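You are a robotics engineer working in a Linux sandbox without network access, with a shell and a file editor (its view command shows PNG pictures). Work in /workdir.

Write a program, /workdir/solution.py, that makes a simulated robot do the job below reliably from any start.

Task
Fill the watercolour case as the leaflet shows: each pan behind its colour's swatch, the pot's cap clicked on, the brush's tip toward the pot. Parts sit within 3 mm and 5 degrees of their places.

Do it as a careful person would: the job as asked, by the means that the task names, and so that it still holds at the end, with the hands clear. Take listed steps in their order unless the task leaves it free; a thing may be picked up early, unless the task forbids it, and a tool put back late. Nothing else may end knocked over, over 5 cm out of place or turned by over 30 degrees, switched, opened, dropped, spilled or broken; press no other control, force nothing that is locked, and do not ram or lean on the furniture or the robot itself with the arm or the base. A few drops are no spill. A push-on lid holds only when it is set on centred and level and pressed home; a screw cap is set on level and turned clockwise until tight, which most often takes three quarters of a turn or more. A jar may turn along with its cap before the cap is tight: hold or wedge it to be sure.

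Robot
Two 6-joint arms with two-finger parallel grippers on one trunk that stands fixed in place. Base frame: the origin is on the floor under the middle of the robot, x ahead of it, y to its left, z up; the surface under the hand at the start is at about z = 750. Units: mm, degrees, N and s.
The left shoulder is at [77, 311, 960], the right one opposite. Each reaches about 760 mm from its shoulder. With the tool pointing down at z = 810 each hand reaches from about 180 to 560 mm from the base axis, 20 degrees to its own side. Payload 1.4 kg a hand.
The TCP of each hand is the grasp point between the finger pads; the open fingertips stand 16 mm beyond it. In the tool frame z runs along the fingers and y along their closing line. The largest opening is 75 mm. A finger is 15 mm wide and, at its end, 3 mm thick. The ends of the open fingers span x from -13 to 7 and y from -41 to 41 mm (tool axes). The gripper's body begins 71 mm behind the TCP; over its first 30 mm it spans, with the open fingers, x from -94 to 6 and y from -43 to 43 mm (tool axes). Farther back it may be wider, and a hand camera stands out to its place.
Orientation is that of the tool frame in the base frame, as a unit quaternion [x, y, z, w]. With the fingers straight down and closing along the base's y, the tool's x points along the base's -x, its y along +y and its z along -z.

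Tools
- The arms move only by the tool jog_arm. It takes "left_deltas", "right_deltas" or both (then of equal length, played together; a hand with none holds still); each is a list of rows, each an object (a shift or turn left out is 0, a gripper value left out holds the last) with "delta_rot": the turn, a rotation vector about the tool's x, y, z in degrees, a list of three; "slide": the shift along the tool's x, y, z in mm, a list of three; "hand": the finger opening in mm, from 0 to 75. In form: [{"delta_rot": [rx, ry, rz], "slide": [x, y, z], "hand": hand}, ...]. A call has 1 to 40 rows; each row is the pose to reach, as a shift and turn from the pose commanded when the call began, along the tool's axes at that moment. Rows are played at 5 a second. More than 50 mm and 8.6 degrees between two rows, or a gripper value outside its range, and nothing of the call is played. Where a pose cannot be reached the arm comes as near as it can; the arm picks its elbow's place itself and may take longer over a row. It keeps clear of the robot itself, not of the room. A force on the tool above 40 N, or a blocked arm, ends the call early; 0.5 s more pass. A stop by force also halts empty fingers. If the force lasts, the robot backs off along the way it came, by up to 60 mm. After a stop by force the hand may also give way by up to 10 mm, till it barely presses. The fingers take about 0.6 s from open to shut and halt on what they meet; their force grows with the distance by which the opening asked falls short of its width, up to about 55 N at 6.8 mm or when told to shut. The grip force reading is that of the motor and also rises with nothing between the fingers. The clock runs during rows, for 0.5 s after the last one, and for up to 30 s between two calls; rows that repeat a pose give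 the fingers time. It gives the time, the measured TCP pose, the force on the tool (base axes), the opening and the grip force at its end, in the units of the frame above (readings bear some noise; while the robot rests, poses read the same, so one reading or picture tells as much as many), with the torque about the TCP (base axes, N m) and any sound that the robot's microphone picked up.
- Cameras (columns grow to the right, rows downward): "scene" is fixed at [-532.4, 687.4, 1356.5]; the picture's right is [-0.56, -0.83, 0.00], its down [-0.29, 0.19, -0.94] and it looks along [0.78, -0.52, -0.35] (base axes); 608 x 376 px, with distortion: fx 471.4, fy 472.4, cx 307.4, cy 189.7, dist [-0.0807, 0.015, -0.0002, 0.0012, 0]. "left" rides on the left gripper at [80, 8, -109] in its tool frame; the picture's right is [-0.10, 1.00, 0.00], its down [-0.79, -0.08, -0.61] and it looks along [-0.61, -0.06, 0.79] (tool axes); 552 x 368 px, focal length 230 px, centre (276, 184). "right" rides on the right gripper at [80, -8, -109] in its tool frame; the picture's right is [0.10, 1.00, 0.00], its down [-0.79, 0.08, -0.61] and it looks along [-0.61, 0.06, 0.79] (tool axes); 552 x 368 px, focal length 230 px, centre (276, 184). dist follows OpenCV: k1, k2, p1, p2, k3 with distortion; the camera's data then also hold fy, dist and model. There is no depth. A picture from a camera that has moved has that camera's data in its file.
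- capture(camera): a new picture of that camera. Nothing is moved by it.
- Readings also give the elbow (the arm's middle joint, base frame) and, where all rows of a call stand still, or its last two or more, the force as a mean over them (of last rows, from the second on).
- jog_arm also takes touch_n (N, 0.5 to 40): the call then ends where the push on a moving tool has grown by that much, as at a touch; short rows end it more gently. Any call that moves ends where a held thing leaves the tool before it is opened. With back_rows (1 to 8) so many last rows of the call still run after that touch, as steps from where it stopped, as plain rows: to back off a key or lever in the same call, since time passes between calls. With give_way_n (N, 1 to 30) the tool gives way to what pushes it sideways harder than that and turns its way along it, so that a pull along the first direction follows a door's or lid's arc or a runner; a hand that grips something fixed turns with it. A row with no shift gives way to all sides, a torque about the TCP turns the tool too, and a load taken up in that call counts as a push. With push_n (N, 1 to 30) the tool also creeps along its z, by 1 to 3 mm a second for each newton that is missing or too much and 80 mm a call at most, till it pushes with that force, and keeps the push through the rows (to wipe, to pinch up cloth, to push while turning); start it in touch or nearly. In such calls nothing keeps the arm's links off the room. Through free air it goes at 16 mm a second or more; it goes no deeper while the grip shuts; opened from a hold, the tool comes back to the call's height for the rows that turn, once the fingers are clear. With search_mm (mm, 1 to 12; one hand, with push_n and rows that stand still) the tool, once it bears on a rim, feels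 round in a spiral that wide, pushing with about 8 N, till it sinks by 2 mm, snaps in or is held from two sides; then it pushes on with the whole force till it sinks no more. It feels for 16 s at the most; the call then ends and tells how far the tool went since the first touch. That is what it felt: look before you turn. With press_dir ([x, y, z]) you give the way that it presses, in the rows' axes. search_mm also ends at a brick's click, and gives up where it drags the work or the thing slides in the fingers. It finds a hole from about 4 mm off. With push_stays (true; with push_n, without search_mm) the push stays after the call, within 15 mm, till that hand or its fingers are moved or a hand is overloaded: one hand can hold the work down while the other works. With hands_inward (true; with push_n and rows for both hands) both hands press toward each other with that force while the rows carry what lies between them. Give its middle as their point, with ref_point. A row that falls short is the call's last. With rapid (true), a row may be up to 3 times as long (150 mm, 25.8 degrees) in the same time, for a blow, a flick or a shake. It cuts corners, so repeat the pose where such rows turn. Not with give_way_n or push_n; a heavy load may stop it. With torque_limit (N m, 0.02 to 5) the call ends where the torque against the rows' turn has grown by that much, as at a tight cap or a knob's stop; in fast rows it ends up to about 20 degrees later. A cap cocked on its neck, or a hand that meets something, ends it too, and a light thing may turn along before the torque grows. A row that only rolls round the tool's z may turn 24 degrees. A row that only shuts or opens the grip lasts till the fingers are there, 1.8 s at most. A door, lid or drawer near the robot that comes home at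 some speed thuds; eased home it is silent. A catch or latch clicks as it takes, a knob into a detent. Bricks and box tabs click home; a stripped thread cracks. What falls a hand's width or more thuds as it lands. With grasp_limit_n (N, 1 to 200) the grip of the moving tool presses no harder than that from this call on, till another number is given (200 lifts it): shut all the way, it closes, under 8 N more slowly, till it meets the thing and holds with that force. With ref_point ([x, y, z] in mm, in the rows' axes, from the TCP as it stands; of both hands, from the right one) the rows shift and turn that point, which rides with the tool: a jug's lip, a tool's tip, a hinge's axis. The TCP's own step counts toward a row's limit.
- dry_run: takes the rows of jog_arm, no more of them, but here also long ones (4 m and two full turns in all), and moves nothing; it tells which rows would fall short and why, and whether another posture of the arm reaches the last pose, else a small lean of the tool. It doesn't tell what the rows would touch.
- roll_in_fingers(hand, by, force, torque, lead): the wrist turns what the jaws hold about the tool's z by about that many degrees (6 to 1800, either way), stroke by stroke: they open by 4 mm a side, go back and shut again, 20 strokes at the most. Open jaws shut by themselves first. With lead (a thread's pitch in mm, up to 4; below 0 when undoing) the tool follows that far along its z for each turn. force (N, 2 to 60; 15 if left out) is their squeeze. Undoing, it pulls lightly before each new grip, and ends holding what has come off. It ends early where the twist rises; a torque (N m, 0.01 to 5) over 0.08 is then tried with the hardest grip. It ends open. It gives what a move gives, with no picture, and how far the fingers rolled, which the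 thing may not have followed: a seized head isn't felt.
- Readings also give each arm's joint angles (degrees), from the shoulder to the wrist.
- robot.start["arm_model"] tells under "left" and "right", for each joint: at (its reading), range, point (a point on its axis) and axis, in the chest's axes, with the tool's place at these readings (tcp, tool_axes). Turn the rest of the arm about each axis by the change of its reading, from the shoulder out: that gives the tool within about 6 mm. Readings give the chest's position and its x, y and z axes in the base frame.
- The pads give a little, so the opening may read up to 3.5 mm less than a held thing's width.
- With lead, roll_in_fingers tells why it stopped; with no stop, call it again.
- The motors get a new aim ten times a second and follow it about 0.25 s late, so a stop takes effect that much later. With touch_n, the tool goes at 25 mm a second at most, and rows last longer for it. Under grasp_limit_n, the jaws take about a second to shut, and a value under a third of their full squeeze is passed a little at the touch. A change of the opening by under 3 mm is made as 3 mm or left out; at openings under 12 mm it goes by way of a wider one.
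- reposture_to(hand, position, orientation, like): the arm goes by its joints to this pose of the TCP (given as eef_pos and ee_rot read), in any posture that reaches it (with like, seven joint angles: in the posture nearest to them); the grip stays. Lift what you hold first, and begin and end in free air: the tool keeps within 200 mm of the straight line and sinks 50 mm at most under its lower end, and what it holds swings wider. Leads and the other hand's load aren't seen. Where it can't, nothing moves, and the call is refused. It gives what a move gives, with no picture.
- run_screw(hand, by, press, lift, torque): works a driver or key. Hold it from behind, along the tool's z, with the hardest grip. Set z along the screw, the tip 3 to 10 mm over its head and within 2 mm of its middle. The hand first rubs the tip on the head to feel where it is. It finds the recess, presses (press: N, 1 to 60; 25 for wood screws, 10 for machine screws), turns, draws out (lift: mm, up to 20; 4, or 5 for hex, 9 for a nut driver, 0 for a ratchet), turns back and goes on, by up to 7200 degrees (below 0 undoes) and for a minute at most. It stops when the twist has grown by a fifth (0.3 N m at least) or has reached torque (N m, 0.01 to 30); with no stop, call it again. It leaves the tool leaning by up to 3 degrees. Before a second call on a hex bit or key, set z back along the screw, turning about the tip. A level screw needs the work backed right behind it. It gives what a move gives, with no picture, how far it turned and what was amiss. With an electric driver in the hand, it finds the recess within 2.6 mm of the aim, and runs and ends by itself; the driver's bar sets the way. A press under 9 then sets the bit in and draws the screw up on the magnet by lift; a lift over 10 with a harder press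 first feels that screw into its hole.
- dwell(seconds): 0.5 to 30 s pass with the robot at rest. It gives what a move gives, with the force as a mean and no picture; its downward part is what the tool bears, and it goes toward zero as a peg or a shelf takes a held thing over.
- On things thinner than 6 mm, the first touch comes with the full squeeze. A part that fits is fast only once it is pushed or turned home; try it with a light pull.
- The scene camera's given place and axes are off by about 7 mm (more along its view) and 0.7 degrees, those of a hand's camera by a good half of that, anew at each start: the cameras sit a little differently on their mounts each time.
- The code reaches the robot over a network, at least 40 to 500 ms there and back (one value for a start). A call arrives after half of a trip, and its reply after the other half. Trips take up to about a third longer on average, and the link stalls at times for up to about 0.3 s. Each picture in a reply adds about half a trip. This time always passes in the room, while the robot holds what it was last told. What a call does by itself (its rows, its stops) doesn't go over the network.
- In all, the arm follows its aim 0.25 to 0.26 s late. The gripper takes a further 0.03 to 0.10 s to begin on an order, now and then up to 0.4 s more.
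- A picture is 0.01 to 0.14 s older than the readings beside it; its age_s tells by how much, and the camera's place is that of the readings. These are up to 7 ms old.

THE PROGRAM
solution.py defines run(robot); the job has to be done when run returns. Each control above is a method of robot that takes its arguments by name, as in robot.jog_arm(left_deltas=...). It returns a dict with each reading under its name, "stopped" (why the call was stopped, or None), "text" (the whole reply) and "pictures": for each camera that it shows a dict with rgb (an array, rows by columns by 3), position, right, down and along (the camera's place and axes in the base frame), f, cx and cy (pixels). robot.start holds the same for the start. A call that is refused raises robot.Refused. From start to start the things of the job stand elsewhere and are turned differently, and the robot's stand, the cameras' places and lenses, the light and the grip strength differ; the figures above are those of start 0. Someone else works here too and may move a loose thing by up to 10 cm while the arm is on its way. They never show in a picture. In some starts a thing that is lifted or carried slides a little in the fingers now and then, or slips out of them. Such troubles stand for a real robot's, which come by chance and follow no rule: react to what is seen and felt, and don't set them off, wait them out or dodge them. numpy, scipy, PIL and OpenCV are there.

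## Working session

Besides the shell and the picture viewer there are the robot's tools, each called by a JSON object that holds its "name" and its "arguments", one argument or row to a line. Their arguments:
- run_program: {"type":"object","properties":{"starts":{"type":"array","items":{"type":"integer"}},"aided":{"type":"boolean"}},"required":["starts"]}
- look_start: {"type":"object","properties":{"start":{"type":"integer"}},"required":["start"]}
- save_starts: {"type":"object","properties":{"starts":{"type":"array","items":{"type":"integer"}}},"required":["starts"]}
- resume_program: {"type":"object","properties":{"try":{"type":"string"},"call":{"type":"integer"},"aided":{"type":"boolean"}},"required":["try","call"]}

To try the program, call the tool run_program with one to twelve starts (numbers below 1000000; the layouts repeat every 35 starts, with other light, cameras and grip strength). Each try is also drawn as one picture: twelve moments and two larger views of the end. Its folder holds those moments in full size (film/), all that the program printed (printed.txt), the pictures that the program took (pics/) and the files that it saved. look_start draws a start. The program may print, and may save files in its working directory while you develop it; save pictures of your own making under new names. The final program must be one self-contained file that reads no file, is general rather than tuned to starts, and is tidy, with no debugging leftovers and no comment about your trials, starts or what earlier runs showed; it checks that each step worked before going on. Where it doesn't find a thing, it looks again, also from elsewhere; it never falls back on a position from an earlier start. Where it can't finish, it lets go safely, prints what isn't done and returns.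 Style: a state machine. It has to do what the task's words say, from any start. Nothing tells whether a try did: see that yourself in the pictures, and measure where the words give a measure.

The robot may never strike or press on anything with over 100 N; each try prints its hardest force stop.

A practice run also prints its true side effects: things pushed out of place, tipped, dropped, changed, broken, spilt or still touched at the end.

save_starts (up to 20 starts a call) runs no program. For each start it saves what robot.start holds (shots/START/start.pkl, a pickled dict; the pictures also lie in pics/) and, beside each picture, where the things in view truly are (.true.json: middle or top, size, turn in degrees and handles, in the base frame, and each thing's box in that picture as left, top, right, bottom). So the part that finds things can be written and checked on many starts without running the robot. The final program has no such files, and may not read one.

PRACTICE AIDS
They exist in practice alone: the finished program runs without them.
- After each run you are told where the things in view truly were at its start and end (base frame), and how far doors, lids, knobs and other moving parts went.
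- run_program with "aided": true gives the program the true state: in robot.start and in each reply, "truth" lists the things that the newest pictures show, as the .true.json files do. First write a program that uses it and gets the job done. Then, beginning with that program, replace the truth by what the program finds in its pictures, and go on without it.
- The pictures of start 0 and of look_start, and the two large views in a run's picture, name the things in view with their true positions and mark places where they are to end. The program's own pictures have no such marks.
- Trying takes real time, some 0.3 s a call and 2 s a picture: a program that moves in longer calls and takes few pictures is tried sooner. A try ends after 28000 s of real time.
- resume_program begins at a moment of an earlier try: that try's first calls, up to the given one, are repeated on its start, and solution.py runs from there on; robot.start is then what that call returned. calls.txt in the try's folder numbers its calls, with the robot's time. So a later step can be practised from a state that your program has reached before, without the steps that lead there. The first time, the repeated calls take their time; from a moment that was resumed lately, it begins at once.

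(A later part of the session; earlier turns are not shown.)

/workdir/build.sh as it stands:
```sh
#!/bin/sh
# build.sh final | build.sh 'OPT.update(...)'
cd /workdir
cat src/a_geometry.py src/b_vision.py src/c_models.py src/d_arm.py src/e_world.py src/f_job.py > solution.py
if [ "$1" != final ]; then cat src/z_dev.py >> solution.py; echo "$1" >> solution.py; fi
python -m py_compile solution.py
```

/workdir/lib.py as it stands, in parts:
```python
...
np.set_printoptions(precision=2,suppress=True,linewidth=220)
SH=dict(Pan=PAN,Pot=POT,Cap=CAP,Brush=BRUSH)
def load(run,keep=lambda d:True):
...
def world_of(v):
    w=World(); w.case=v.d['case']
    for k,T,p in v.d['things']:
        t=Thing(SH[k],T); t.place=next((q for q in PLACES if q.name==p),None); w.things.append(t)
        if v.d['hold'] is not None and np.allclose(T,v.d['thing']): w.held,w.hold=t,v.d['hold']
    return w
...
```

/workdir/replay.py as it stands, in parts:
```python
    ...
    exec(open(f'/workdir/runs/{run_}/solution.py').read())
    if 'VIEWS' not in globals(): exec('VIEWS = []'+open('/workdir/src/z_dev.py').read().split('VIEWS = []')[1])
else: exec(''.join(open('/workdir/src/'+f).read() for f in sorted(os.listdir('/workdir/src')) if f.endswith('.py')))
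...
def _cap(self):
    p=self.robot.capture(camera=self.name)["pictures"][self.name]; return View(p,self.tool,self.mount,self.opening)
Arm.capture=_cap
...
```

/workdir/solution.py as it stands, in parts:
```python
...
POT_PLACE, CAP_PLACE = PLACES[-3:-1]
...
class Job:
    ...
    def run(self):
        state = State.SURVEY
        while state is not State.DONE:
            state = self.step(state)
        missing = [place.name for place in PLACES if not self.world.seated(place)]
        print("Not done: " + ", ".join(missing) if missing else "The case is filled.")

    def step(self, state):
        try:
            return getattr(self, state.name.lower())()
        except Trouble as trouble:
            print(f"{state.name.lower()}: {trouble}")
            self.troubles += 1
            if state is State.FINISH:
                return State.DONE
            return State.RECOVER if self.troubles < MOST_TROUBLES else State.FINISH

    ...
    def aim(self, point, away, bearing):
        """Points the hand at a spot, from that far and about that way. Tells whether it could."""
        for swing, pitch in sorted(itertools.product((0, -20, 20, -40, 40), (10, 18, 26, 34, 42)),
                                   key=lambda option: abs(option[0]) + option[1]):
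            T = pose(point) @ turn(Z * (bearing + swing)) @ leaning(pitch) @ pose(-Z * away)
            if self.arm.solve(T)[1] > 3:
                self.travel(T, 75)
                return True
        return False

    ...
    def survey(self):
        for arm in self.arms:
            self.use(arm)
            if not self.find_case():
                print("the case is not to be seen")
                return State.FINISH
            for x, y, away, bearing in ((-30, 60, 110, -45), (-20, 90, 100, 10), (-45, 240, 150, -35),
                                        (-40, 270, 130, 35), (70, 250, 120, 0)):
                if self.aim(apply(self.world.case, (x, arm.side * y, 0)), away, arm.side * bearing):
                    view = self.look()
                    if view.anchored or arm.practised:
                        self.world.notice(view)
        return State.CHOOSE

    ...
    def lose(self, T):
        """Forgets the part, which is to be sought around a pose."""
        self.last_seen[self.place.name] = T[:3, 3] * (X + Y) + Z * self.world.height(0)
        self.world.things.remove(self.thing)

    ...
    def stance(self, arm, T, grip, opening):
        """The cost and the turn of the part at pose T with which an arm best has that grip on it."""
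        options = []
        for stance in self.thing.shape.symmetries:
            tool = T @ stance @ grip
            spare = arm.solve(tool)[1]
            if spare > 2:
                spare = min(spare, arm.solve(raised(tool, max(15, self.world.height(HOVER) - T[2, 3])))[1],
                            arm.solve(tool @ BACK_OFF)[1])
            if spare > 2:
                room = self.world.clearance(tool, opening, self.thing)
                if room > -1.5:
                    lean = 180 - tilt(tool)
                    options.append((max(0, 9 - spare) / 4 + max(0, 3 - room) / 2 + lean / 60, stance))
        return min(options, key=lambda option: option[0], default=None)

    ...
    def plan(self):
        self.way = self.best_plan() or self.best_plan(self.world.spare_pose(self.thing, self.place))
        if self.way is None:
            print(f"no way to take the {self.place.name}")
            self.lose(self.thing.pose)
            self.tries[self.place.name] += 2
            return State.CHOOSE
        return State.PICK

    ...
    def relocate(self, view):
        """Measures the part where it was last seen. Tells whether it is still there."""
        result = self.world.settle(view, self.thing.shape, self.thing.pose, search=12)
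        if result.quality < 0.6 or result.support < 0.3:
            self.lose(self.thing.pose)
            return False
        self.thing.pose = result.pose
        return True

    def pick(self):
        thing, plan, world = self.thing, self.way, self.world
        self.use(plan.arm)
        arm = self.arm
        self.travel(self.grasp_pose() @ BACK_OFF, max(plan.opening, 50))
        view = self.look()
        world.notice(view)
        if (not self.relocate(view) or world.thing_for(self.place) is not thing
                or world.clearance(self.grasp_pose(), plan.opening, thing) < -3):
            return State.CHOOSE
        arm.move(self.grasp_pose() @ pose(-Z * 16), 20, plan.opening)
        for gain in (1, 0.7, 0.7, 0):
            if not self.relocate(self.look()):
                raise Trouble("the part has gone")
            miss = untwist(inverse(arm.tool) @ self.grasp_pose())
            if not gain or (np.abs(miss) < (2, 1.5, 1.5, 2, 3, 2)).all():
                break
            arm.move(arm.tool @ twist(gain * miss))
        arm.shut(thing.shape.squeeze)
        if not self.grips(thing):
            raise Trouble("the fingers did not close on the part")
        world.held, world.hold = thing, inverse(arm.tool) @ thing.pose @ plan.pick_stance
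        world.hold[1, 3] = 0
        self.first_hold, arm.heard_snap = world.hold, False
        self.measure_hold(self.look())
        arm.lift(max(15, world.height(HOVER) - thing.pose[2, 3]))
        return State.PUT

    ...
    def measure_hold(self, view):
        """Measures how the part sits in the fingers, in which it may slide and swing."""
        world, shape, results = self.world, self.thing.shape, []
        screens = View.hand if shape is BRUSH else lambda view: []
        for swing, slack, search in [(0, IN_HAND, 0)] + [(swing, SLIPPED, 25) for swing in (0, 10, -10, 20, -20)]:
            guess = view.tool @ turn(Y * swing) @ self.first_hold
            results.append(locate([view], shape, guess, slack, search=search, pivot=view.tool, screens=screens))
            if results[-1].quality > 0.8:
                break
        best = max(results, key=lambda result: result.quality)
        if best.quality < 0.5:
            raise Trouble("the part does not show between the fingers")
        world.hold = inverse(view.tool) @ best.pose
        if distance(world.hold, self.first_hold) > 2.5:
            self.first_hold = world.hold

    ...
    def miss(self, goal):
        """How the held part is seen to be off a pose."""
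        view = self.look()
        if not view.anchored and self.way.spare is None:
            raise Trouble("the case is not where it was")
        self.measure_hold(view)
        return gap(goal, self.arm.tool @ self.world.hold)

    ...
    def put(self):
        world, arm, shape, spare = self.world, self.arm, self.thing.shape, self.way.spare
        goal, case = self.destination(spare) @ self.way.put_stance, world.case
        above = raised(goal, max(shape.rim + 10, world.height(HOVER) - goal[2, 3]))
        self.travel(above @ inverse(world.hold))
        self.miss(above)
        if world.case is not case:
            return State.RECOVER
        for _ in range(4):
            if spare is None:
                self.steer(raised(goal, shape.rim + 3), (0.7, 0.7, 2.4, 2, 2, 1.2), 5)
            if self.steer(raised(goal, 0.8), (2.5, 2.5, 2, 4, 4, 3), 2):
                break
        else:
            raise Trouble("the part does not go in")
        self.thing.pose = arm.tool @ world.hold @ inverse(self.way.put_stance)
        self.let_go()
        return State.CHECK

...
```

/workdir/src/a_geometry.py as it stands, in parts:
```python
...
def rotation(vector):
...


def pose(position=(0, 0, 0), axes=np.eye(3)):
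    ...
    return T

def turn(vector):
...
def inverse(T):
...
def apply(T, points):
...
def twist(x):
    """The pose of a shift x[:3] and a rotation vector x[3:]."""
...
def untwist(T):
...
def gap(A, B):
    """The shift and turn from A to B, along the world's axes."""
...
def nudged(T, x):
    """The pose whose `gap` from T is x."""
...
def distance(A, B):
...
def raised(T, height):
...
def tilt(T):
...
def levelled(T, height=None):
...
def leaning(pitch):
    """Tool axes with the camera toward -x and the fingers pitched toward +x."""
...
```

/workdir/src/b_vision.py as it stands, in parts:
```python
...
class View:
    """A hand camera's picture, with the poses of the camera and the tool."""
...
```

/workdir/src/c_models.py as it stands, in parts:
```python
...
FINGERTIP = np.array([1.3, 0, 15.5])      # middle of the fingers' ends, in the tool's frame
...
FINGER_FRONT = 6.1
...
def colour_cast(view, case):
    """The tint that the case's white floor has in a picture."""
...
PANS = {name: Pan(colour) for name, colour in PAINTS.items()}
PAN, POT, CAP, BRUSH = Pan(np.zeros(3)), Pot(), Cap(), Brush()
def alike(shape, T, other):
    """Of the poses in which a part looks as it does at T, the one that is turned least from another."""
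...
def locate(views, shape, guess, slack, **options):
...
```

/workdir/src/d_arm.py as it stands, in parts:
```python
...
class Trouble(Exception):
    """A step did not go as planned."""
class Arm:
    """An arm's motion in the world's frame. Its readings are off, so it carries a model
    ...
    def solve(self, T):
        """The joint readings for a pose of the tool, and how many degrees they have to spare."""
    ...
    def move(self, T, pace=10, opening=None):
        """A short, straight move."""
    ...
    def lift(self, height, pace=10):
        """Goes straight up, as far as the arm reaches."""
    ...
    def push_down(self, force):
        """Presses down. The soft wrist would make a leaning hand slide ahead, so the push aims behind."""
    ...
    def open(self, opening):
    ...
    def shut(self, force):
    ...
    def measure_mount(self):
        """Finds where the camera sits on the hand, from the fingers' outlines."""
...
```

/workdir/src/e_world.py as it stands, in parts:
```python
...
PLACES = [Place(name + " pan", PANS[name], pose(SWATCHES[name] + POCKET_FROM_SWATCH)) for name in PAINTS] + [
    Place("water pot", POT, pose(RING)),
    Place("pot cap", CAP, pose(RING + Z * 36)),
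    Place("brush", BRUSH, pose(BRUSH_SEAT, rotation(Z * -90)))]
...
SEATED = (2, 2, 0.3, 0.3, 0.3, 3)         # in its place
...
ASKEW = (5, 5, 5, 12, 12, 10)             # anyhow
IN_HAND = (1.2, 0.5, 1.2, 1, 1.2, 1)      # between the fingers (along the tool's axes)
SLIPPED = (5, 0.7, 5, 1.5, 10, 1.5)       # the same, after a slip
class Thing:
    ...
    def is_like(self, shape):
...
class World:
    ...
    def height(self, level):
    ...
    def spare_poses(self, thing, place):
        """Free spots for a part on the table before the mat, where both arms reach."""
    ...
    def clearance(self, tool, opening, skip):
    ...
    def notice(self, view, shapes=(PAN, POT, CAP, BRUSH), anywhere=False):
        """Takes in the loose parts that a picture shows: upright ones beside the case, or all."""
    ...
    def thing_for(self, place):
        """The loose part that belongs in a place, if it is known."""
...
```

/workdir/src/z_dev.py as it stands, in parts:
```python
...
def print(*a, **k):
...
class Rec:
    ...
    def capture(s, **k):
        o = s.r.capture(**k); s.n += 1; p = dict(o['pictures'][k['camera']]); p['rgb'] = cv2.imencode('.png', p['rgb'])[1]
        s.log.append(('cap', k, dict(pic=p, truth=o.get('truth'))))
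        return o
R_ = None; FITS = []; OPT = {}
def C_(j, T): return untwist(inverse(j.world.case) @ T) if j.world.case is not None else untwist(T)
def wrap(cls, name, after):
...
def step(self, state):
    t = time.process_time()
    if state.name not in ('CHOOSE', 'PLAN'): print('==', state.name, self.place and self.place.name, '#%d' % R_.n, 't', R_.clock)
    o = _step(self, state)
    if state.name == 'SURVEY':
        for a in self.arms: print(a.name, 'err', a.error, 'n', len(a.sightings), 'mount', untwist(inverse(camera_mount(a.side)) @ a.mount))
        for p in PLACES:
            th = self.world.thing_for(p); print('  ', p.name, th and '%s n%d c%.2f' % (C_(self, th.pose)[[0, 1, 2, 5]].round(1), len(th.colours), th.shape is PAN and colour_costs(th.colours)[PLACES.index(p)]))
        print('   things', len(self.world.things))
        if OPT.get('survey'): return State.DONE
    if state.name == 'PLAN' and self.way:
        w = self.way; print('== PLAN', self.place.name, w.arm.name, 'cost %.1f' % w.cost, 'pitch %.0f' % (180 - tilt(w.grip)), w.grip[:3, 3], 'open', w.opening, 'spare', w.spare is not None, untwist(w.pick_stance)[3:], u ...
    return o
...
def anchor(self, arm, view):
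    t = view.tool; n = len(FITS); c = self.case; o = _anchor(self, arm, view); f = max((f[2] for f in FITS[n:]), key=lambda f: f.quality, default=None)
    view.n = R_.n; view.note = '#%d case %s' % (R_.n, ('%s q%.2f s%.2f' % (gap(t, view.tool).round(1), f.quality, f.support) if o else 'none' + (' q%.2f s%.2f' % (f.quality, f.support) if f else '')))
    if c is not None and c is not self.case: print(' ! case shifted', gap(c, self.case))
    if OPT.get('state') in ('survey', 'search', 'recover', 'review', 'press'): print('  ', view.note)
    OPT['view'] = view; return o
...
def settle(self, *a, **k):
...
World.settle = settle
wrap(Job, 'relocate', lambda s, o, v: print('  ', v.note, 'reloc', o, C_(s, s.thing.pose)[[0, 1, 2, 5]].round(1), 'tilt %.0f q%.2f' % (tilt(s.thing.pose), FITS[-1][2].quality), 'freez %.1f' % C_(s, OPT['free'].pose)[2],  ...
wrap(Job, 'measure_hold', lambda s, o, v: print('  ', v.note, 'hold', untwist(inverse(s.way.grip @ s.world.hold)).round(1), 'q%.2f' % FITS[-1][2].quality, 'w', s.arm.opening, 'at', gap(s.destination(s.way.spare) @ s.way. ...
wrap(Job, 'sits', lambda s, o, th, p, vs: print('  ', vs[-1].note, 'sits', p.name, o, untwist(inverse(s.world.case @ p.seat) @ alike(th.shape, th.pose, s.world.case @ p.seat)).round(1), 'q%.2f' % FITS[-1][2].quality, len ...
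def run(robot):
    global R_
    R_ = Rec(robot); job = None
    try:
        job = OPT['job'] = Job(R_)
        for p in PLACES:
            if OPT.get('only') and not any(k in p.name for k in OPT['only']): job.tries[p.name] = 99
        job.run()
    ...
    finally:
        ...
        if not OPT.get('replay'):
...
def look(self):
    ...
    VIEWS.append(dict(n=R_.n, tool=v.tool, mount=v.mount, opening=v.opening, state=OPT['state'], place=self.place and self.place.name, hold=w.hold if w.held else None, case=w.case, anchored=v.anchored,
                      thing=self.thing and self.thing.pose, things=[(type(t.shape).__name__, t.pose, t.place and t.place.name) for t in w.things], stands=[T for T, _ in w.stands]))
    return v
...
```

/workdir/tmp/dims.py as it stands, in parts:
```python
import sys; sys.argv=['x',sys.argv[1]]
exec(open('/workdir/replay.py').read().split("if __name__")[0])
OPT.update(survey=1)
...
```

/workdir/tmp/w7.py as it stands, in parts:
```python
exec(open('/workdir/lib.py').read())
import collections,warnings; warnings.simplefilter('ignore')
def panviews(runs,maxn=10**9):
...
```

```bash
cd /workdir && cat > src/f_job.py <<'E'


# ---------------------------------------------------------------- the job

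class State(enum.Enum):
    SURVEY = enum.auto()      # calibrate the arms, find the case and the parts
    CHOOSE = enum.auto()      # take up the leaflet's next step
    SEARCH = enum.auto()      # look for a part whose place is not known
    PLAN = enum.auto()        # choose arm, grip and destination
    PICK = enum.auto()
    SET_ASIDE = enum.auto()   # lay the part on the table, for another grip or the other arm
    PUT = enum.auto()         # steer the part into its place
    CHECK = enum.auto()       # see that it sits there
    PRESS = enum.auto()       # click the cap on
    REVIEW = enum.auto()      # see that all parts still sit in their places
    RECOVER = enum.auto()
    FINISH = enum.auto()
    DONE = enum.auto()


Plan = namedtuple("Plan", "cost arm grip opening pick_stance put_stance spare")

HOVER = 27                    # height of a carried part above the case's floor
BACK_OFF = pose(-Z * 45)
MOST_TRIES, MOST_TROUBLES, MOST_REVIEWS = 12, 30, 3


def within(miss, limits):
    return (np.abs(miss) < limits).all()


class Job:
    def __init__(self, robot):
        self.arms = [Arm(robot, "left"), Arm(robot, "right")]
        self.arm = self.arms[0]
        self.world = World()
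        self.place = self.thing = self.way = self.first_hold = None
        self.last_seen = {}
        self.tries, self.troubles, self.reviews = Counter(), 0, 0

    def run(self):
        state = State.SURVEY
        while state is not State.DONE:
            state = self.step(state)
        missing = [place.name for place in PLACES if not self.world.seated(place)]
        print("Not done: " + ", ".join(missing) if missing else "The case is filled.")

    def step(self, state):
        try:
            return getattr(self, state.name.lower())()
        except Trouble as trouble:
            print(f"{state.name.lower()}: {trouble}")
            self.troubles += 1
            if state is State.FINISH:
                return State.DONE
            return State.RECOVER if self.troubles < MOST_TROUBLES else State.FINISH

    # ---- looking and moving

    def look(self):
        view = self.arm.capture()
        view.anchored = self.world.anchor(self.arm, view)
        return view

    def travel(self, T, opening=None):
        held = self.world.held
        self.arm.travel(T, self.world.headroom, 25 if held else 45, None if held else opening)

    def park(self):
        arm = self.arm
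        if not arm.parked:
            self.travel(pose(arm.points[0] * (X + Y) + (230, arm.side * 90, 950)) @ leaning(0))
            arm.parked = True

    def use(self, arm):
        if arm is not self.arm:
            self.park()
            self.arm = arm

    def nearest_arm(self, point):
        return min(self.arms, key=lambda arm: np.linalg.norm(arm.points[1] - point))

    def aim(self, point, away, bearing):
        """Points the hand at a spot, from that far and about that way. Tells whether it could."""
        for swing, pitch in sorted(itertools.product((0, -20, 20, -40, 40), (10, 18, 26, 34, 42)),
                                   key=lambda option: abs(option[0]) + option[1]):
            T = pose(point) @ turn(Z * (bearing + swing)) @ leaning(pitch) @ pose(-Z * away)
            if self.arm.solve(T)[1] > 3:
                self.travel(T, 75)
                return True
        return False

    def find_case(self):
        """Looks about until the case shows, and gives that view."""
        arm = self.arm
        spots = [(x, arm.side * y, 760) for x, y in ((500, 20), (480, 180), (400, 0), (580, 120), (460, -120))]
        for spot in ([] if self.world.case is None else [self.world.case[:3, 3]]) + spots:
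            if self.aim(spot, 160, -arm.side * 15):
                if not arm.measured:
                    arm.measure_mount()
                view = self.look() if arm.measured else None
                if view and view.anchored:
                    return view
        return None

    # ---- finding things

    def survey(self):
        for arm in self.arms:
            self.use(arm)
            view = self.find_case()
            if not view:
                print("the case is not to be seen")
                return State.FINISH
            arm.cast = arm.cast * colour_cast(view, self.world.case)
            for x, y, away, bearing in ((-30, 60, 110, -45), (-20, 90, 100, 10), (-45, 240, 150, -35),
                                        (-40, 270, 130, 35), (70, 250, 120, 0)):
                if self.aim(apply(self.world.case, (x, arm.side * y, 0)), away, arm.side * bearing):
                    view = self.look()
                    if view.anchored or arm.practised:
                        self.world.notice(view)
        return State.CHOOSE

    def choose(self):
        world = self.world
        for place in PLACES:
            ready = place is not CAP_PLACE or world.seated(POT_PLACE)
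            if ready and not world.seated(place) and self.tries[place.name] < MOST_TRIES:
                self.place, self.thing = place, world.thing_for(place)
                self.tries[place.name] += 1
                if not self.thing:
                    return State.SEARCH
                self.thing.shape = place.shape
                return State.PLAN
        return State.REVIEW

    def lose(self, T):
        """Forgets the part, which is to be sought around a pose."""
        self.last_seen[self.place.name] = T[:3, 3] * (X + Y) + Z * self.world.height(0)
        self.world.things.remove(self.thing)

    def search(self):
        world, name = self.world, self.place.name
        spots = [apply(world.case, (x, y, 0)) for y in (300, 150, 0, -150, -300) for x in (-110, 60)]
        if name in self.last_seen:
            last = self.last_seen[name]
            spots = [last, last] + sorted(spots, key=lambda spot: np.linalg.norm(spot - last))
        for count, spot in enumerate(spots, self.tries[name]):
            self.use(self.nearest_arm(spot))
            if self.aim(spot, 125, self.arm.side * (25 if count % 2 else -25)):
                view = self.look()
                world.notice(view)
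                if not world.thing_for(self.place):
                    world.notice(view, [self.place.shape], anywhere=True)
                if world.thing_for(self.place):
                    return State.CHOOSE
        self.tries[name] += 3
        return State.CHOOSE

    # ---- planning

    def destination(self):
        """The part's pose in its place."""
        world = self.world
        if self.place is CAP_PLACE:
            return raised(levelled(world.seated(POT_PLACE).pose, world.height(0)), self.place.seat[2, 3])
        return world.case @ self.place.seat

    def stance(self, arm, T, grip, opening):
        """The cost and the turn of the part at pose T with which an arm best has that grip on it."""
        options = []
        for stance in self.thing.shape.symmetries:
            tool = T @ stance @ grip.pose
            spare = arm.solve(tool)[1]
            if spare > 2:
                spare = min(spare, arm.solve(raised(tool, max(15, self.world.height(HOVER) - T[2, 3])))[1],
                            arm.solve(tool @ BACK_OFF)[1])
            if spare > 2:
                room = self.world.clearance(tool, opening, self.thing)
                if room > -1.5:
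                    lean = 180 - tilt(tool)
                    options.append((max(0, 9 - spare) / 4 + max(0, 3 - room) / 2 + lean / 60, stance))
        return min(options, key=lambda option: option[0], default=None)

    def best_plan(self, source, spare=None):
        """The best way to take the part from a pose to its place, or to a spare spot."""
        shape, plans = self.thing.shape, []
        grips = [grip for grip in shape.grips() if spare is not None or grip.width == shape.width]
        for arm, grip in itertools.product(self.arms, grips):
            put = self.stance(arm, self.destination() if spare is None else spare, grip, grip.width)
            for play in (14, 8, 3) if put else ():
                pick = self.stance(arm, source, grip, grip.width + play)
                if pick:
                    cost = grip.cost + pick[0] + put[0] + (14 - play) / 8
                    plans.append(Plan(cost, arm, grip, grip.width + play, pick[1], put[1], spare))
        return min(plans, key=lambda plan: plan.cost, default=None)

    def plan(self):
        self.way = self.best_plan(self.thing.pose)
        for spare in self.world.spare_poses(self.thing, self.place)[:4]:
            if not self.way and self.best_plan(spare):
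                self.way = self.best_plan(self.thing.pose, spare)
        if self.way:
            return State.PICK
        print(f"no way to take the {self.place.name}")
        self.lose(self.thing.pose)
        self.tries[self.place.name] += 2
        return State.CHOOSE

    # ---- picking

    def grasp_pose(self):
        return self.thing.pose @ self.way.pick_stance @ self.way.grip.pose

    def relocate(self, view):
        """Measures the part where it was last seen. Tells whether it is still there."""
        result = self.world.settle(view, self.thing.shape, self.thing.pose, search=12)
        if result.quality < 0.6 or result.support < 0.3:
            return False
        self.thing.pose = result.pose
        return True

    def pick(self):
        thing, plan, world = self.thing, self.way, self.world
        self.use(plan.arm)
        arm = self.arm
        self.travel(self.grasp_pose() @ BACK_OFF, max(plan.opening, 50))
        view = self.look()
        world.notice(view)
        if not self.relocate(view):
            self.lose(thing.pose)
            return State.CHOOSE
        if (world.thing_for(self.place) is not thing or arm.solve(self.grasp_pose())[1] < 0
                or world.clearance(self.grasp_pose(), plan.opening, thing) < -3):
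            return State.CHOOSE
        arm.move(self.grasp_pose() @ pose(-Z * 16), 20, plan.opening)
        for gain in (1, 0.7, 0.7, 0):
            if not self.relocate(self.look()):
                raise Trouble("the part has gone")
            miss = untwist(inverse(arm.tool) @ self.grasp_pose())
            if not gain or within(miss, (2, 1.5, 1.5, 2, 3, 2)):
                break
            arm.move(arm.tool @ twist(gain * miss))
        arm.shut(thing.shape.squeeze)
        if not self.grips():
            raise Trouble("the fingers did not close on the part")
        world.held, world.hold = thing, inverse(arm.tool) @ thing.pose @ plan.pick_stance
        world.hold[1, 3] = 0
        self.first_hold, arm.heard_snap = world.hold, False
        self.measure_hold(self.look())
        arm.lift(max(15, world.height(HOVER) - thing.pose[2, 3]))
        return State.PUT if plan.spare is None else State.SET_ASIDE

    def grips(self):
        return abs(self.arm.opening - self.way.grip.width + 1) < 4

    def measure_hold(self, view):
        """Measures how the part sits in the fingers, in which it may slide and swing."""
        def attempt(swing, slack, search):
            guess = view.tool @ turn(Y * swing) @ self.first_hold
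            return locate([view], shape, guess, slack, search=search, pivot=view.tool, screens=screens)

        shape = self.thing.shape
        screens = View.hand if shape is BRUSH else lambda view: []
        firm = attempt(0, IN_HAND, 0)
        slipped = max((attempt(swing, SLIPPED, 16) for swing in (0, 8, -8, 18, -18)), key=lambda result: result.score)
        best = slipped if slipped.score > firm.score + 0.06 else firm
        if best.quality < 0.5:
            raise Trouble("the part does not show between the fingers")
        self.world.hold = inverse(view.tool) @ best.pose
        if best is slipped:
            self.first_hold = self.world.hold

    # ---- putting

    def let_go(self):
        arm, world = self.arm, self.world
        self.thing.pose = arm.tool @ world.hold @ inverse(self.way.put_stance)
        world.held = None
        arm.open(arm.opening + (3.2 if self.thing.is_like(PAN) else 7))
        arm.lift(18, 6)
        arm.move(arm.tool @ pose(-Z * 20), 20, max(50, self.way.grip.width + 20))

    def set_aside(self):
        arm, world, thing, plan = self.arm, self.world, self.thing, self.way
        spots = [] if plan.spare is None else [plan.spare]
        for spot in spots + world.spare_poses(thing, self.place) + [thing.pose]:
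            put = self.stance(arm, spot, plan.grip, plan.grip.width)
            if put:
                break
        self.way = plan._replace(put_stance=put[1] if put else plan.pick_stance)
        tool = spot @ self.way.put_stance @ plan.grip.pose
        lowest = [apply(T, thing.shape.solid.corners)[:, 2].min()
                  for T in (spot, alike(thing.shape, tool @ world.hold, spot))]
        tool = raised(tool, lowest[0] - lowest[1] - 0.5)
        self.travel(raised(tool, 25))
        self.look()
        arm.move(tool, 6)
        self.let_go()
        self.relocate(self.look())
        return State.CHOOSE

    def miss(self, goal):
        """How the held part is seen to be off a pose."""
        view = self.look()
        if not view.anchored:
            raise Trouble("the case is not where it was")
        self.measure_hold(view)
        return gap(goal, self.arm.tool @ self.world.hold)

    def steer(self, goal):
        """Brings the held part to a pose in free air, by sight."""
        target, tolerance = goal, np.array([0.7, 0.7, 2.4, 2, 2, 1.2])
        for _ in range(5):
            self.arm.move(target @ inverse(self.world.hold), 8)
            miss = self.miss(goal)
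            if within(miss, tolerance):
                return
            target = nudged(goal, miss * np.where(np.abs(miss) < tolerance / 2, 1, 0.3))

    def put(self):
        world, shape = self.world, self.thing.shape
        goal, case = self.destination() @ self.way.put_stance, world.case
        above = raised(goal, max(shape.rim + 10, world.height(HOVER) - goal[2, 3]))
        self.travel(above @ inverse(world.hold))
        self.miss(above)
        if world.case is not case:
            return State.RECOVER
        aim = goal
        for _ in range(4):
            if not self.holds_as_planned():
                raise Trouble("the part has slipped in the fingers")
            self.steer(raised(aim, shape.rim + 3))
            for _ in range(2):
                self.arm.move(raised(aim, 0.8) @ inverse(world.hold), 5)
                miss = self.miss(goal)
                if within(miss, (2.5, 2.5, 3, 4, 4, 3)) or self.arm.heard_snap:
                    self.let_go()
                    return State.PRESS if shape is CAP else State.CHECK
                if np.hypot(*miss[3:5]) > 3 or miss[2] > shape.rim - 2:
                    break
            # The side that has caught stands higher. A cap has to go toward it, other parts away from it.
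            high_side = np.cross(Z, miss[3:]) / max(np.hypot(*miss[3:5]), 4)
            aim = pose(high_side * (0.5 if shape is CAP else -1)) @ aim
        raise Trouble("the part does not go in")

    def holds_as_planned(self):
        return within(untwist(self.way.grip.pose @ self.world.hold), (12, 5, 7, 8, 15, 8))

    def sits(self, thing, place, views):
        """Measures a part as if it sat in its place, and as if it lay askew. Tells whether it sits there."""
        def attempt(guess, slack):
            return locate(views, thing.shape, guess, slack, search=8, screens=self.world.screens(thing))

        seat = alike(thing.shape, self.world.case @ place.seat, thing.pose)
        guesses = [thing.pose] + [raised(seat, 2.5) @ turn(7 * axis) for axis in (X, -X, Y, -Y)]
        seated = attempt(seat, SEATED)
        askew = max((attempt(guess, ASKEW) for guess in guesses), key=lambda result: result.score)
        best = askew if askew.score > seated.score + 0.06 else seated
        if best.quality < 0.65 or best.support < 0.25:
            return False
        thing.pose = best.pose
        return within(gap(seat, alike(thing.shape, best.pose, seat)), (2.2, 2.2, 2, 3, 3, 3.5))

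    def confirm(self, thing, place, views):
        """Tells whether a part sits in its place, looking from more sides if it does not seem to."""
        views = [view for view in views if view.anchored]
        if views and self.sits(thing, place, views):
            return True
        spot, views = apply(self.world.case, place.seat[:3, 3]), []
        self.use(self.nearest_arm(spot))
        for bearing in (-30, 15):
            if self.aim(spot, 80, self.arm.side * bearing):
                views = [view for view in views + [self.look()] if view.anchored]
                if views and self.sits(thing, place, views):
                    return True
        return False

    def check(self):
        if self.confirm(self.thing, self.place, [self.look()]):
            self.thing.place = self.place
        return State.CHOOSE

    def press(self):
        arm, cap = self.arm, self.thing
        if not self.relocate(self.look()):
            return State.CHOOSE
        miss = gap(self.destination(), alike(CAP, cap.pose, self.destination()))
        if not arm.heard_snap and within(miss, (3, 3, 4.5, 6, 6, 180)):
            top = pose(apply(self.destination(), Z * (CAP.height + 2)))
            tools = (top @ turn(Z * yaw) @ leaning(pitch) @ pose((-FINGER_FRONT, 0, -FINGERTIP[2]))
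                     for pitch in range(6, 40, 2) for yaw in (0, 15, -15, 30, -30, 45, -45))
            tool = next((T for T in tools if min(arm.solve(T)[1], arm.solve(raised(T, 20))[1]) > 3), None)
            if tool is None:
                raise Trouble("the cap is out of reach")
            self.travel(raised(tool, 20), 0)
            self.look()
            arm.move(raised(tool, 3))
            for force in (8, 14, 20, 25, 30, 38):
                arm.push_down(force)
                if arm.heard_snap or np.hypot(*gap(tool, arm.tool)[:2]) > 7:
                    break
            arm.lift(30)
            arm.move(arm.tool @ pose(-Z * 20), 20, 60)
        return State.CHECK if arm.heard_snap else State.CHOOSE

    # ---- ending

    def review(self):
        world, views = self.world, []
        for arm in sorted(self.arms, key=lambda arm: arm is not self.arm):
            self.use(arm)
            if self.aim(apply(world.case, (15, arm.side * 50, 0)), 120, -arm.side * 10):
                views.append(self.look())
        hidden = POT_PLACE if world.seated(CAP_PLACE) else None
        amiss = [thing for thing in world.things
                 if thing.place and thing.place is not hidden and not self.confirm(thing, thing.place, views)]
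        for thing in amiss:
            thing.place = None
        self.reviews += 1
        return State.CHOOSE if amiss and self.reviews < MOST_REVIEWS else State.FINISH

    def recover(self):
        arm, world = self.arm, self.world
        if world.held and not self.grips():
            self.lose(arm.tool @ world.hold)
            world.held = None
        if not world.held and arm.gripping:
            arm.open(min(75, arm.opening + 4))
        arm.lift(30)
        if not all(arm.measured for arm in self.arms):
            return State.SURVEY
        if not world.held:
            return State.CHOOSE
        self.tries[self.place.name] += 1
        if self.way.spare is None and self.holds_as_planned() and self.tries[self.place.name] % 3 and self.find_case():
            put = self.stance(arm, self.destination(), self.way.grip, self.way.grip.width)
            if put:
                self.way = self.way._replace(put_stance=put[1])
                return State.PUT
        return State.SET_ASIDE

    def finish(self):
        if self.world.held:
            self.set_aside()
        self.park()
        return State.DONE


def run(robot):
    Job(robot).run()
E
python - <<'E'
def sub(f,a,b):
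    s=open(f).read(); assert s.count(a)==1,(f,a,s.count(a)); open(f,'w').write(s.replace(a,b))
f='/workdir/src/z_dev.py'
sub(f,"len(th.colours), th.shape is PAN and","th.sightings, th.is_like(PAN) and")
sub(f,"(180 - tilt(w.grip)), w.grip[:3, 3], 'open', w.opening, 'spare', w.spare is not None, untwist(w.pick_stance)[3:], untwist(w.put_stance)[3:]","(180 - tilt(w.grip.pose)), 'open', w.opening, 'SPARE' * (w.spare is not None), *([w.grip.pose[0, 3].round(), untwist(w.pick_stance)[3], untwist(w.put_stance)[3]] if self.place is BRUSH_PLACE else [])")
s=open(f).read(); a=s.index("wrap(Job, 'relocate'"); b=s.index("def run(robot):")
s=s[:a]+'''def V_(a, n=1): return '[' + ' '.join('%.*f' % (n, x + 0) for x in np.round(a, n)) + ']'
def E_(s, T, name):
    """estimate minus truth, case frame"""
    tr = R_.truth or []; key = {'brush': 'mop brush'}.get(name, name.replace(' pan', ' paint pan'))
    c = [x for x in tr if 'case' in x['name']]; t = [x for x in tr if x['name'] == key]
    if c: OPT['tc'] = c[0]
    if not t or 'tc' not in OPT: return ''
    c, t = OPT['tc'], t[0]; C = pose((*c['centre'][:2], 768.6), rotation(Z * (c['yaw'] + 90)))
    return 'err' + V_(apply(inverse(s.world.case) @ T, Z * (0 if name == 'brush' else t['size'][2] / 2)) - apply(inverse(C), t['centre'])) + (' TILT%d' % t['tilt'] if t['tilt'] > 1 else '')
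def F_(T):
    f = next((f[2] for f in FITS[::-1][:12] if distance(f[2].pose, T) < 1e-6), FITS[-1][2]); return 'q%.2f/%.2f' % (f.quality, f.score)
wrap(Job, 'relocate', lambda s, o, v: print('  ', v.note, 'reloc' if o else 'RELOC FAILED', V_(C_(s, s.thing.pose)[[0, 1, 2, 5]]), 't%.0f' % tilt(s.thing.pose), F_(s.thing.pose), 'fz%.1f' % C_(s, OPT['free'].pose)[2], *(['miss', V_(untwist(inverse(s.arm.tool) @ s.grasp_pose())[:3])] if OPT['state'] == 'pick' else []), E_(s, s.thing.pose, s.place.name)))
wrap(Job, 'measure_hold', lambda s, o, v: print('  ', v.note, 'SLIP' if s.first_hold is s.world.hold else 'hold', V_(untwist(inverse(s.way.grip.pose @ s.world.hold))[[0, 2, 4]]), F_(v.tool @ s.world.hold), *(['at', V_(gap(s.destination() @ s.way.put_stance, v.tool @ s.world.hold))] if OPT['state'] == 'put' else ['w', s.arm.opening]), E_(s, v.tool @ s.world.hold, s.place.name)))
def sits_(s, o, th, p, vs):
    if not (o and OPT['state'] == 'review'): print('  ', vs[-1].note, 'sits' if o else 'SITS NOT', p.name, V_(untwist(inverse(s.world.case @ p.seat) @ alike(th.shape, th.pose, s.world.case @ p.seat))), F_(th.pose), 'seated %.2f' % FITS[-6][2].score, 'askew %.2f' % max(f[2].score for f in FITS[-5:]), E_(s, th.pose, p.name))
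wrap(Job, 'sits', sits_)
wrap(Arm, 'push_down', lambda s, o, f: print('   push', f, V_(s.tool[:3, 3]), 'lean %.0f' % (180 - tilt(s.tool)), R_.log[-1][2][s.name + '_force']))
'''+s[b:]
s=s.replace("s.log.append(('cap', k, dict(pic=p, truth=o.get('truth'))))","s.log.append(('cap', k, dict(pic=p, truth=o.get('truth')))); s.truth = o.get('truth')")
s=s.replace("view.note = '#%d case %s' % (R_.n, ('%s q%.2f s%.2f' % (gap(t, view.tool).round(1), f.quality, f.support)","view.note = '#%d %s' % (R_.n, ('A%.1f q%.2f s%.2f' % (distance(t, view.tool), f.quality, f.support)")
s=s.replace("if OPT.get('state') in ('survey', 'search', 'recover', 'review', 'press')","if OPT.get('state') in ('survey', 'search', 'recover', 'review')")
s=s.replace("things=[(type(t.shape).__name__,","things=[(next((k for k in PANS if PANS[k] is t.shape), type(t.shape).__name__),")
open(f,'w').write(s)
sub('/workdir/lib.py','SH=dict(Pan=PAN,Pot=POT,Cap=CAP,Brush=BRUSH)','SH=dict(Pan=PAN,Pot=POT,Cap=CAP,Brush=BRUSH,**PANS)')
sub('/workdir/lib.py',"w=World(); w.case=v.d['case']","w=World(); w.case=w.ground=v.d['case']")
sub('/workdir/lib.py',"t=Thing(SH[k],T); t.place=next((q for q in PLACES if q.name==p),None); w.things.append(t)","t=Thing(SH[k],T); t.place=next((q for q in PLACES if q.name==p),None); w.things.append(t); t.shape=t.place.shape if t.place else t.shape")
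sub('/workdir/replay.py','return View(p,self.tool','return View(p,self.cast,self.tool')
E
./build.sh pass
cat > tmp/x1.py <<'E'
exec(open('/workdir/tmp/w7.py').read().split("if __name__")[0])
# relocation and hold robustness with the new model
class J(Job):
    def __init__(s): pass
rng=np.random.default_rng(0)
VS=panviews(('011_start0','011_start27'),660)
bad=0;E=[]
for v in VS:
    if v.held or not v.d['state']=='pick': continue
    w=world_of(v); fs=[]
    for k in range(3):
        G=pose(rng.normal(size=3)*(2,2,.7))@v.T@turn(Z*rng.normal()*2)
        f=w.settle(v,v.shape,G,12); fs.append(f)
    e=np.array([untwist(inverse(v.T)@f.pose) for f in fs]); E.append(e[0])
    if e.std(0)[:3].max()>0.4 or min(f.quality for f in fs)<.75 or max(tilt(f.pose) for f in fs)>2.5: print(v.run,v.n,v.d['place'],v.anchored,e[:,[0,1,2,4]].round(1).tolist(),[round(f.quality,2) for f in fs])
print(len(E),np.std(E,0))
n=0
for v in VS:
    if not(v.held and v.anchored): continue
    j=J(); j.world=world_of(v); j.thing=Thing(v.shape,v.T); j.first_hold=inverse(v.tool)@v.T; n+=1
    j.measure_hold(v); e=untwist(inverse(v.T)@v.tool@j.world.hold)
    if j.first_hold is j.world.hold or abs(e[0])>1.8: print('hold',v.run,v.n,v.d['place'],j.first_hold is j.world.hold,e.round(1))
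    # a slip of 3 mm / 5 degrees must be found
    good=j.world.hold; j.first_hold=twist((3*rng.choice((-1,1)),0,2*rng.normal(),0,5*rng.normal(),0))@good; j.measure_hold(v); e=untwist(inverse(good)@j.world.hold)
    if np.abs(e[:3]).max()>1.5: print('  slip missed',v.run,v.n,v.d['place'],j.first_hold is j.world.hold,e.round(1))
print(n)
E
OMP_NUM_THREADS=1 timeout 550 python tmp/x1.py
```

```text
011_start0 45 yellow pan True [[-0.4, -0.5, 0.3, -0.1], [-0.4, -0.5, 0.3, -0.1], [-0.3, -0.5, 0.3, -0.1]] [np.float64(0.7), np.float64(0.72), np.float64(0.69)]
011_start0 47 yellow pan True [[-0.4, -0.6, 0.3, -0.1], [-0.4, -0.6, 0.3, -0.1], [0.9, -0.6, 0.2, 0.2]] [np.float64(0.69), np.float64(0.7), np.float64(0.66)]
111 [2.25 2.21 1.41 0.19 0.37 0.32]
  slip missed 011_start0 51 yellow pan False [ 1.6  0.1 -0.6  0.1 -0.4  0.2]
  slip missed 011_start0 54 yellow pan True [-3.9 -0.1 -2.2  0.2  8.7 -0.3]
  slip missed 011_start0 58 yellow pan True [-11.8   0.7  -5.    1.1  25.4   0.2]
hold 011_start0 103 orange pan True [ 5.6  1.7 -2.4  0.6 -0.5  1. ]
  slip missed 011_start0 137 red pan False [-2.9 -0.  -1.5  0.   6.3 -0.6]
  slip missed 011_start0 139 red pan False [-1.7  0.1  0.8  0.2  0.3 -0.1]
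  slip missed 011_start0 141 red pan False [-2.1 -0.  -0.3 -0.1  2.5 -0.4]
  slip missed 011_start0 227 pink pan False [ 2.8  0.   1.3  0.2 -6.4 -0.1]
  slip missed 011_start0 250 purple pan True [ 1.6 -0.   1.8 -0.  -5.5 -0. ]
hold 011_start0 298 teal pan True [-2.7 -2.9  0.6 -1.1 -0.1 -0.4]
  slip missed 011_start0 325 green pan False [-2.2 -0.1  1.8 -0.1  1.2 -0.4]
hold 011_start0 333 green pan True [ 0.9  0.1  0.9 -0.  -3.  -0.3]
  slip missed 011_start0 337 green pan True [ 1.1 -0.2  2.  -0.1 -4.7 -0.4]
  slip missed 011_start27 294 pink pan False [-2.2 -0.   1.   0.1  0.1  0.2]
  slip missed 011_start27 296 pink pan False [ 1.1 -0.1  2.4  0.  -6.2 -0.3]
  slip missed 011_start27 312 pink pan True [-9.1 -0.3 -6.8  0.3 26.2 -0.6]
  slip missed 011_start27 316 pink pan True [ 1.9 -0.   1.7  0.1 -5.9  0.1]
  slip missed 011_start27 463 green pan True [-1.7 -0.2  1.2  0.1  0.7 -0.2]
  slip missed 011_start27 473 green pan True [ 1.6 -0.1  2.1 -0.1 -5.9 -0.4]
  slip missed 011_start27 545 grey pan True [-1.5 -0.3  1.2 -0.4  0.8  0.1]
  slip missed 011_start27 547 grey pan True [ 0.7 -0.3  2.6 -0.1 -5.1 -0.7]
  slip missed 011_start27 549 grey pan True [ 1.  -0.2  2.3 -0.3 -4.9 -0.6]
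  slip missed 011_start27 551 grey pan True [ 0.8 -0.2  2.7 -0.3 -5.4 -0.6]
  slip missed 011_start27 559 grey pan True [ 2.3 -0.   2.4  0.1 -7.3 -0.3]
109
```

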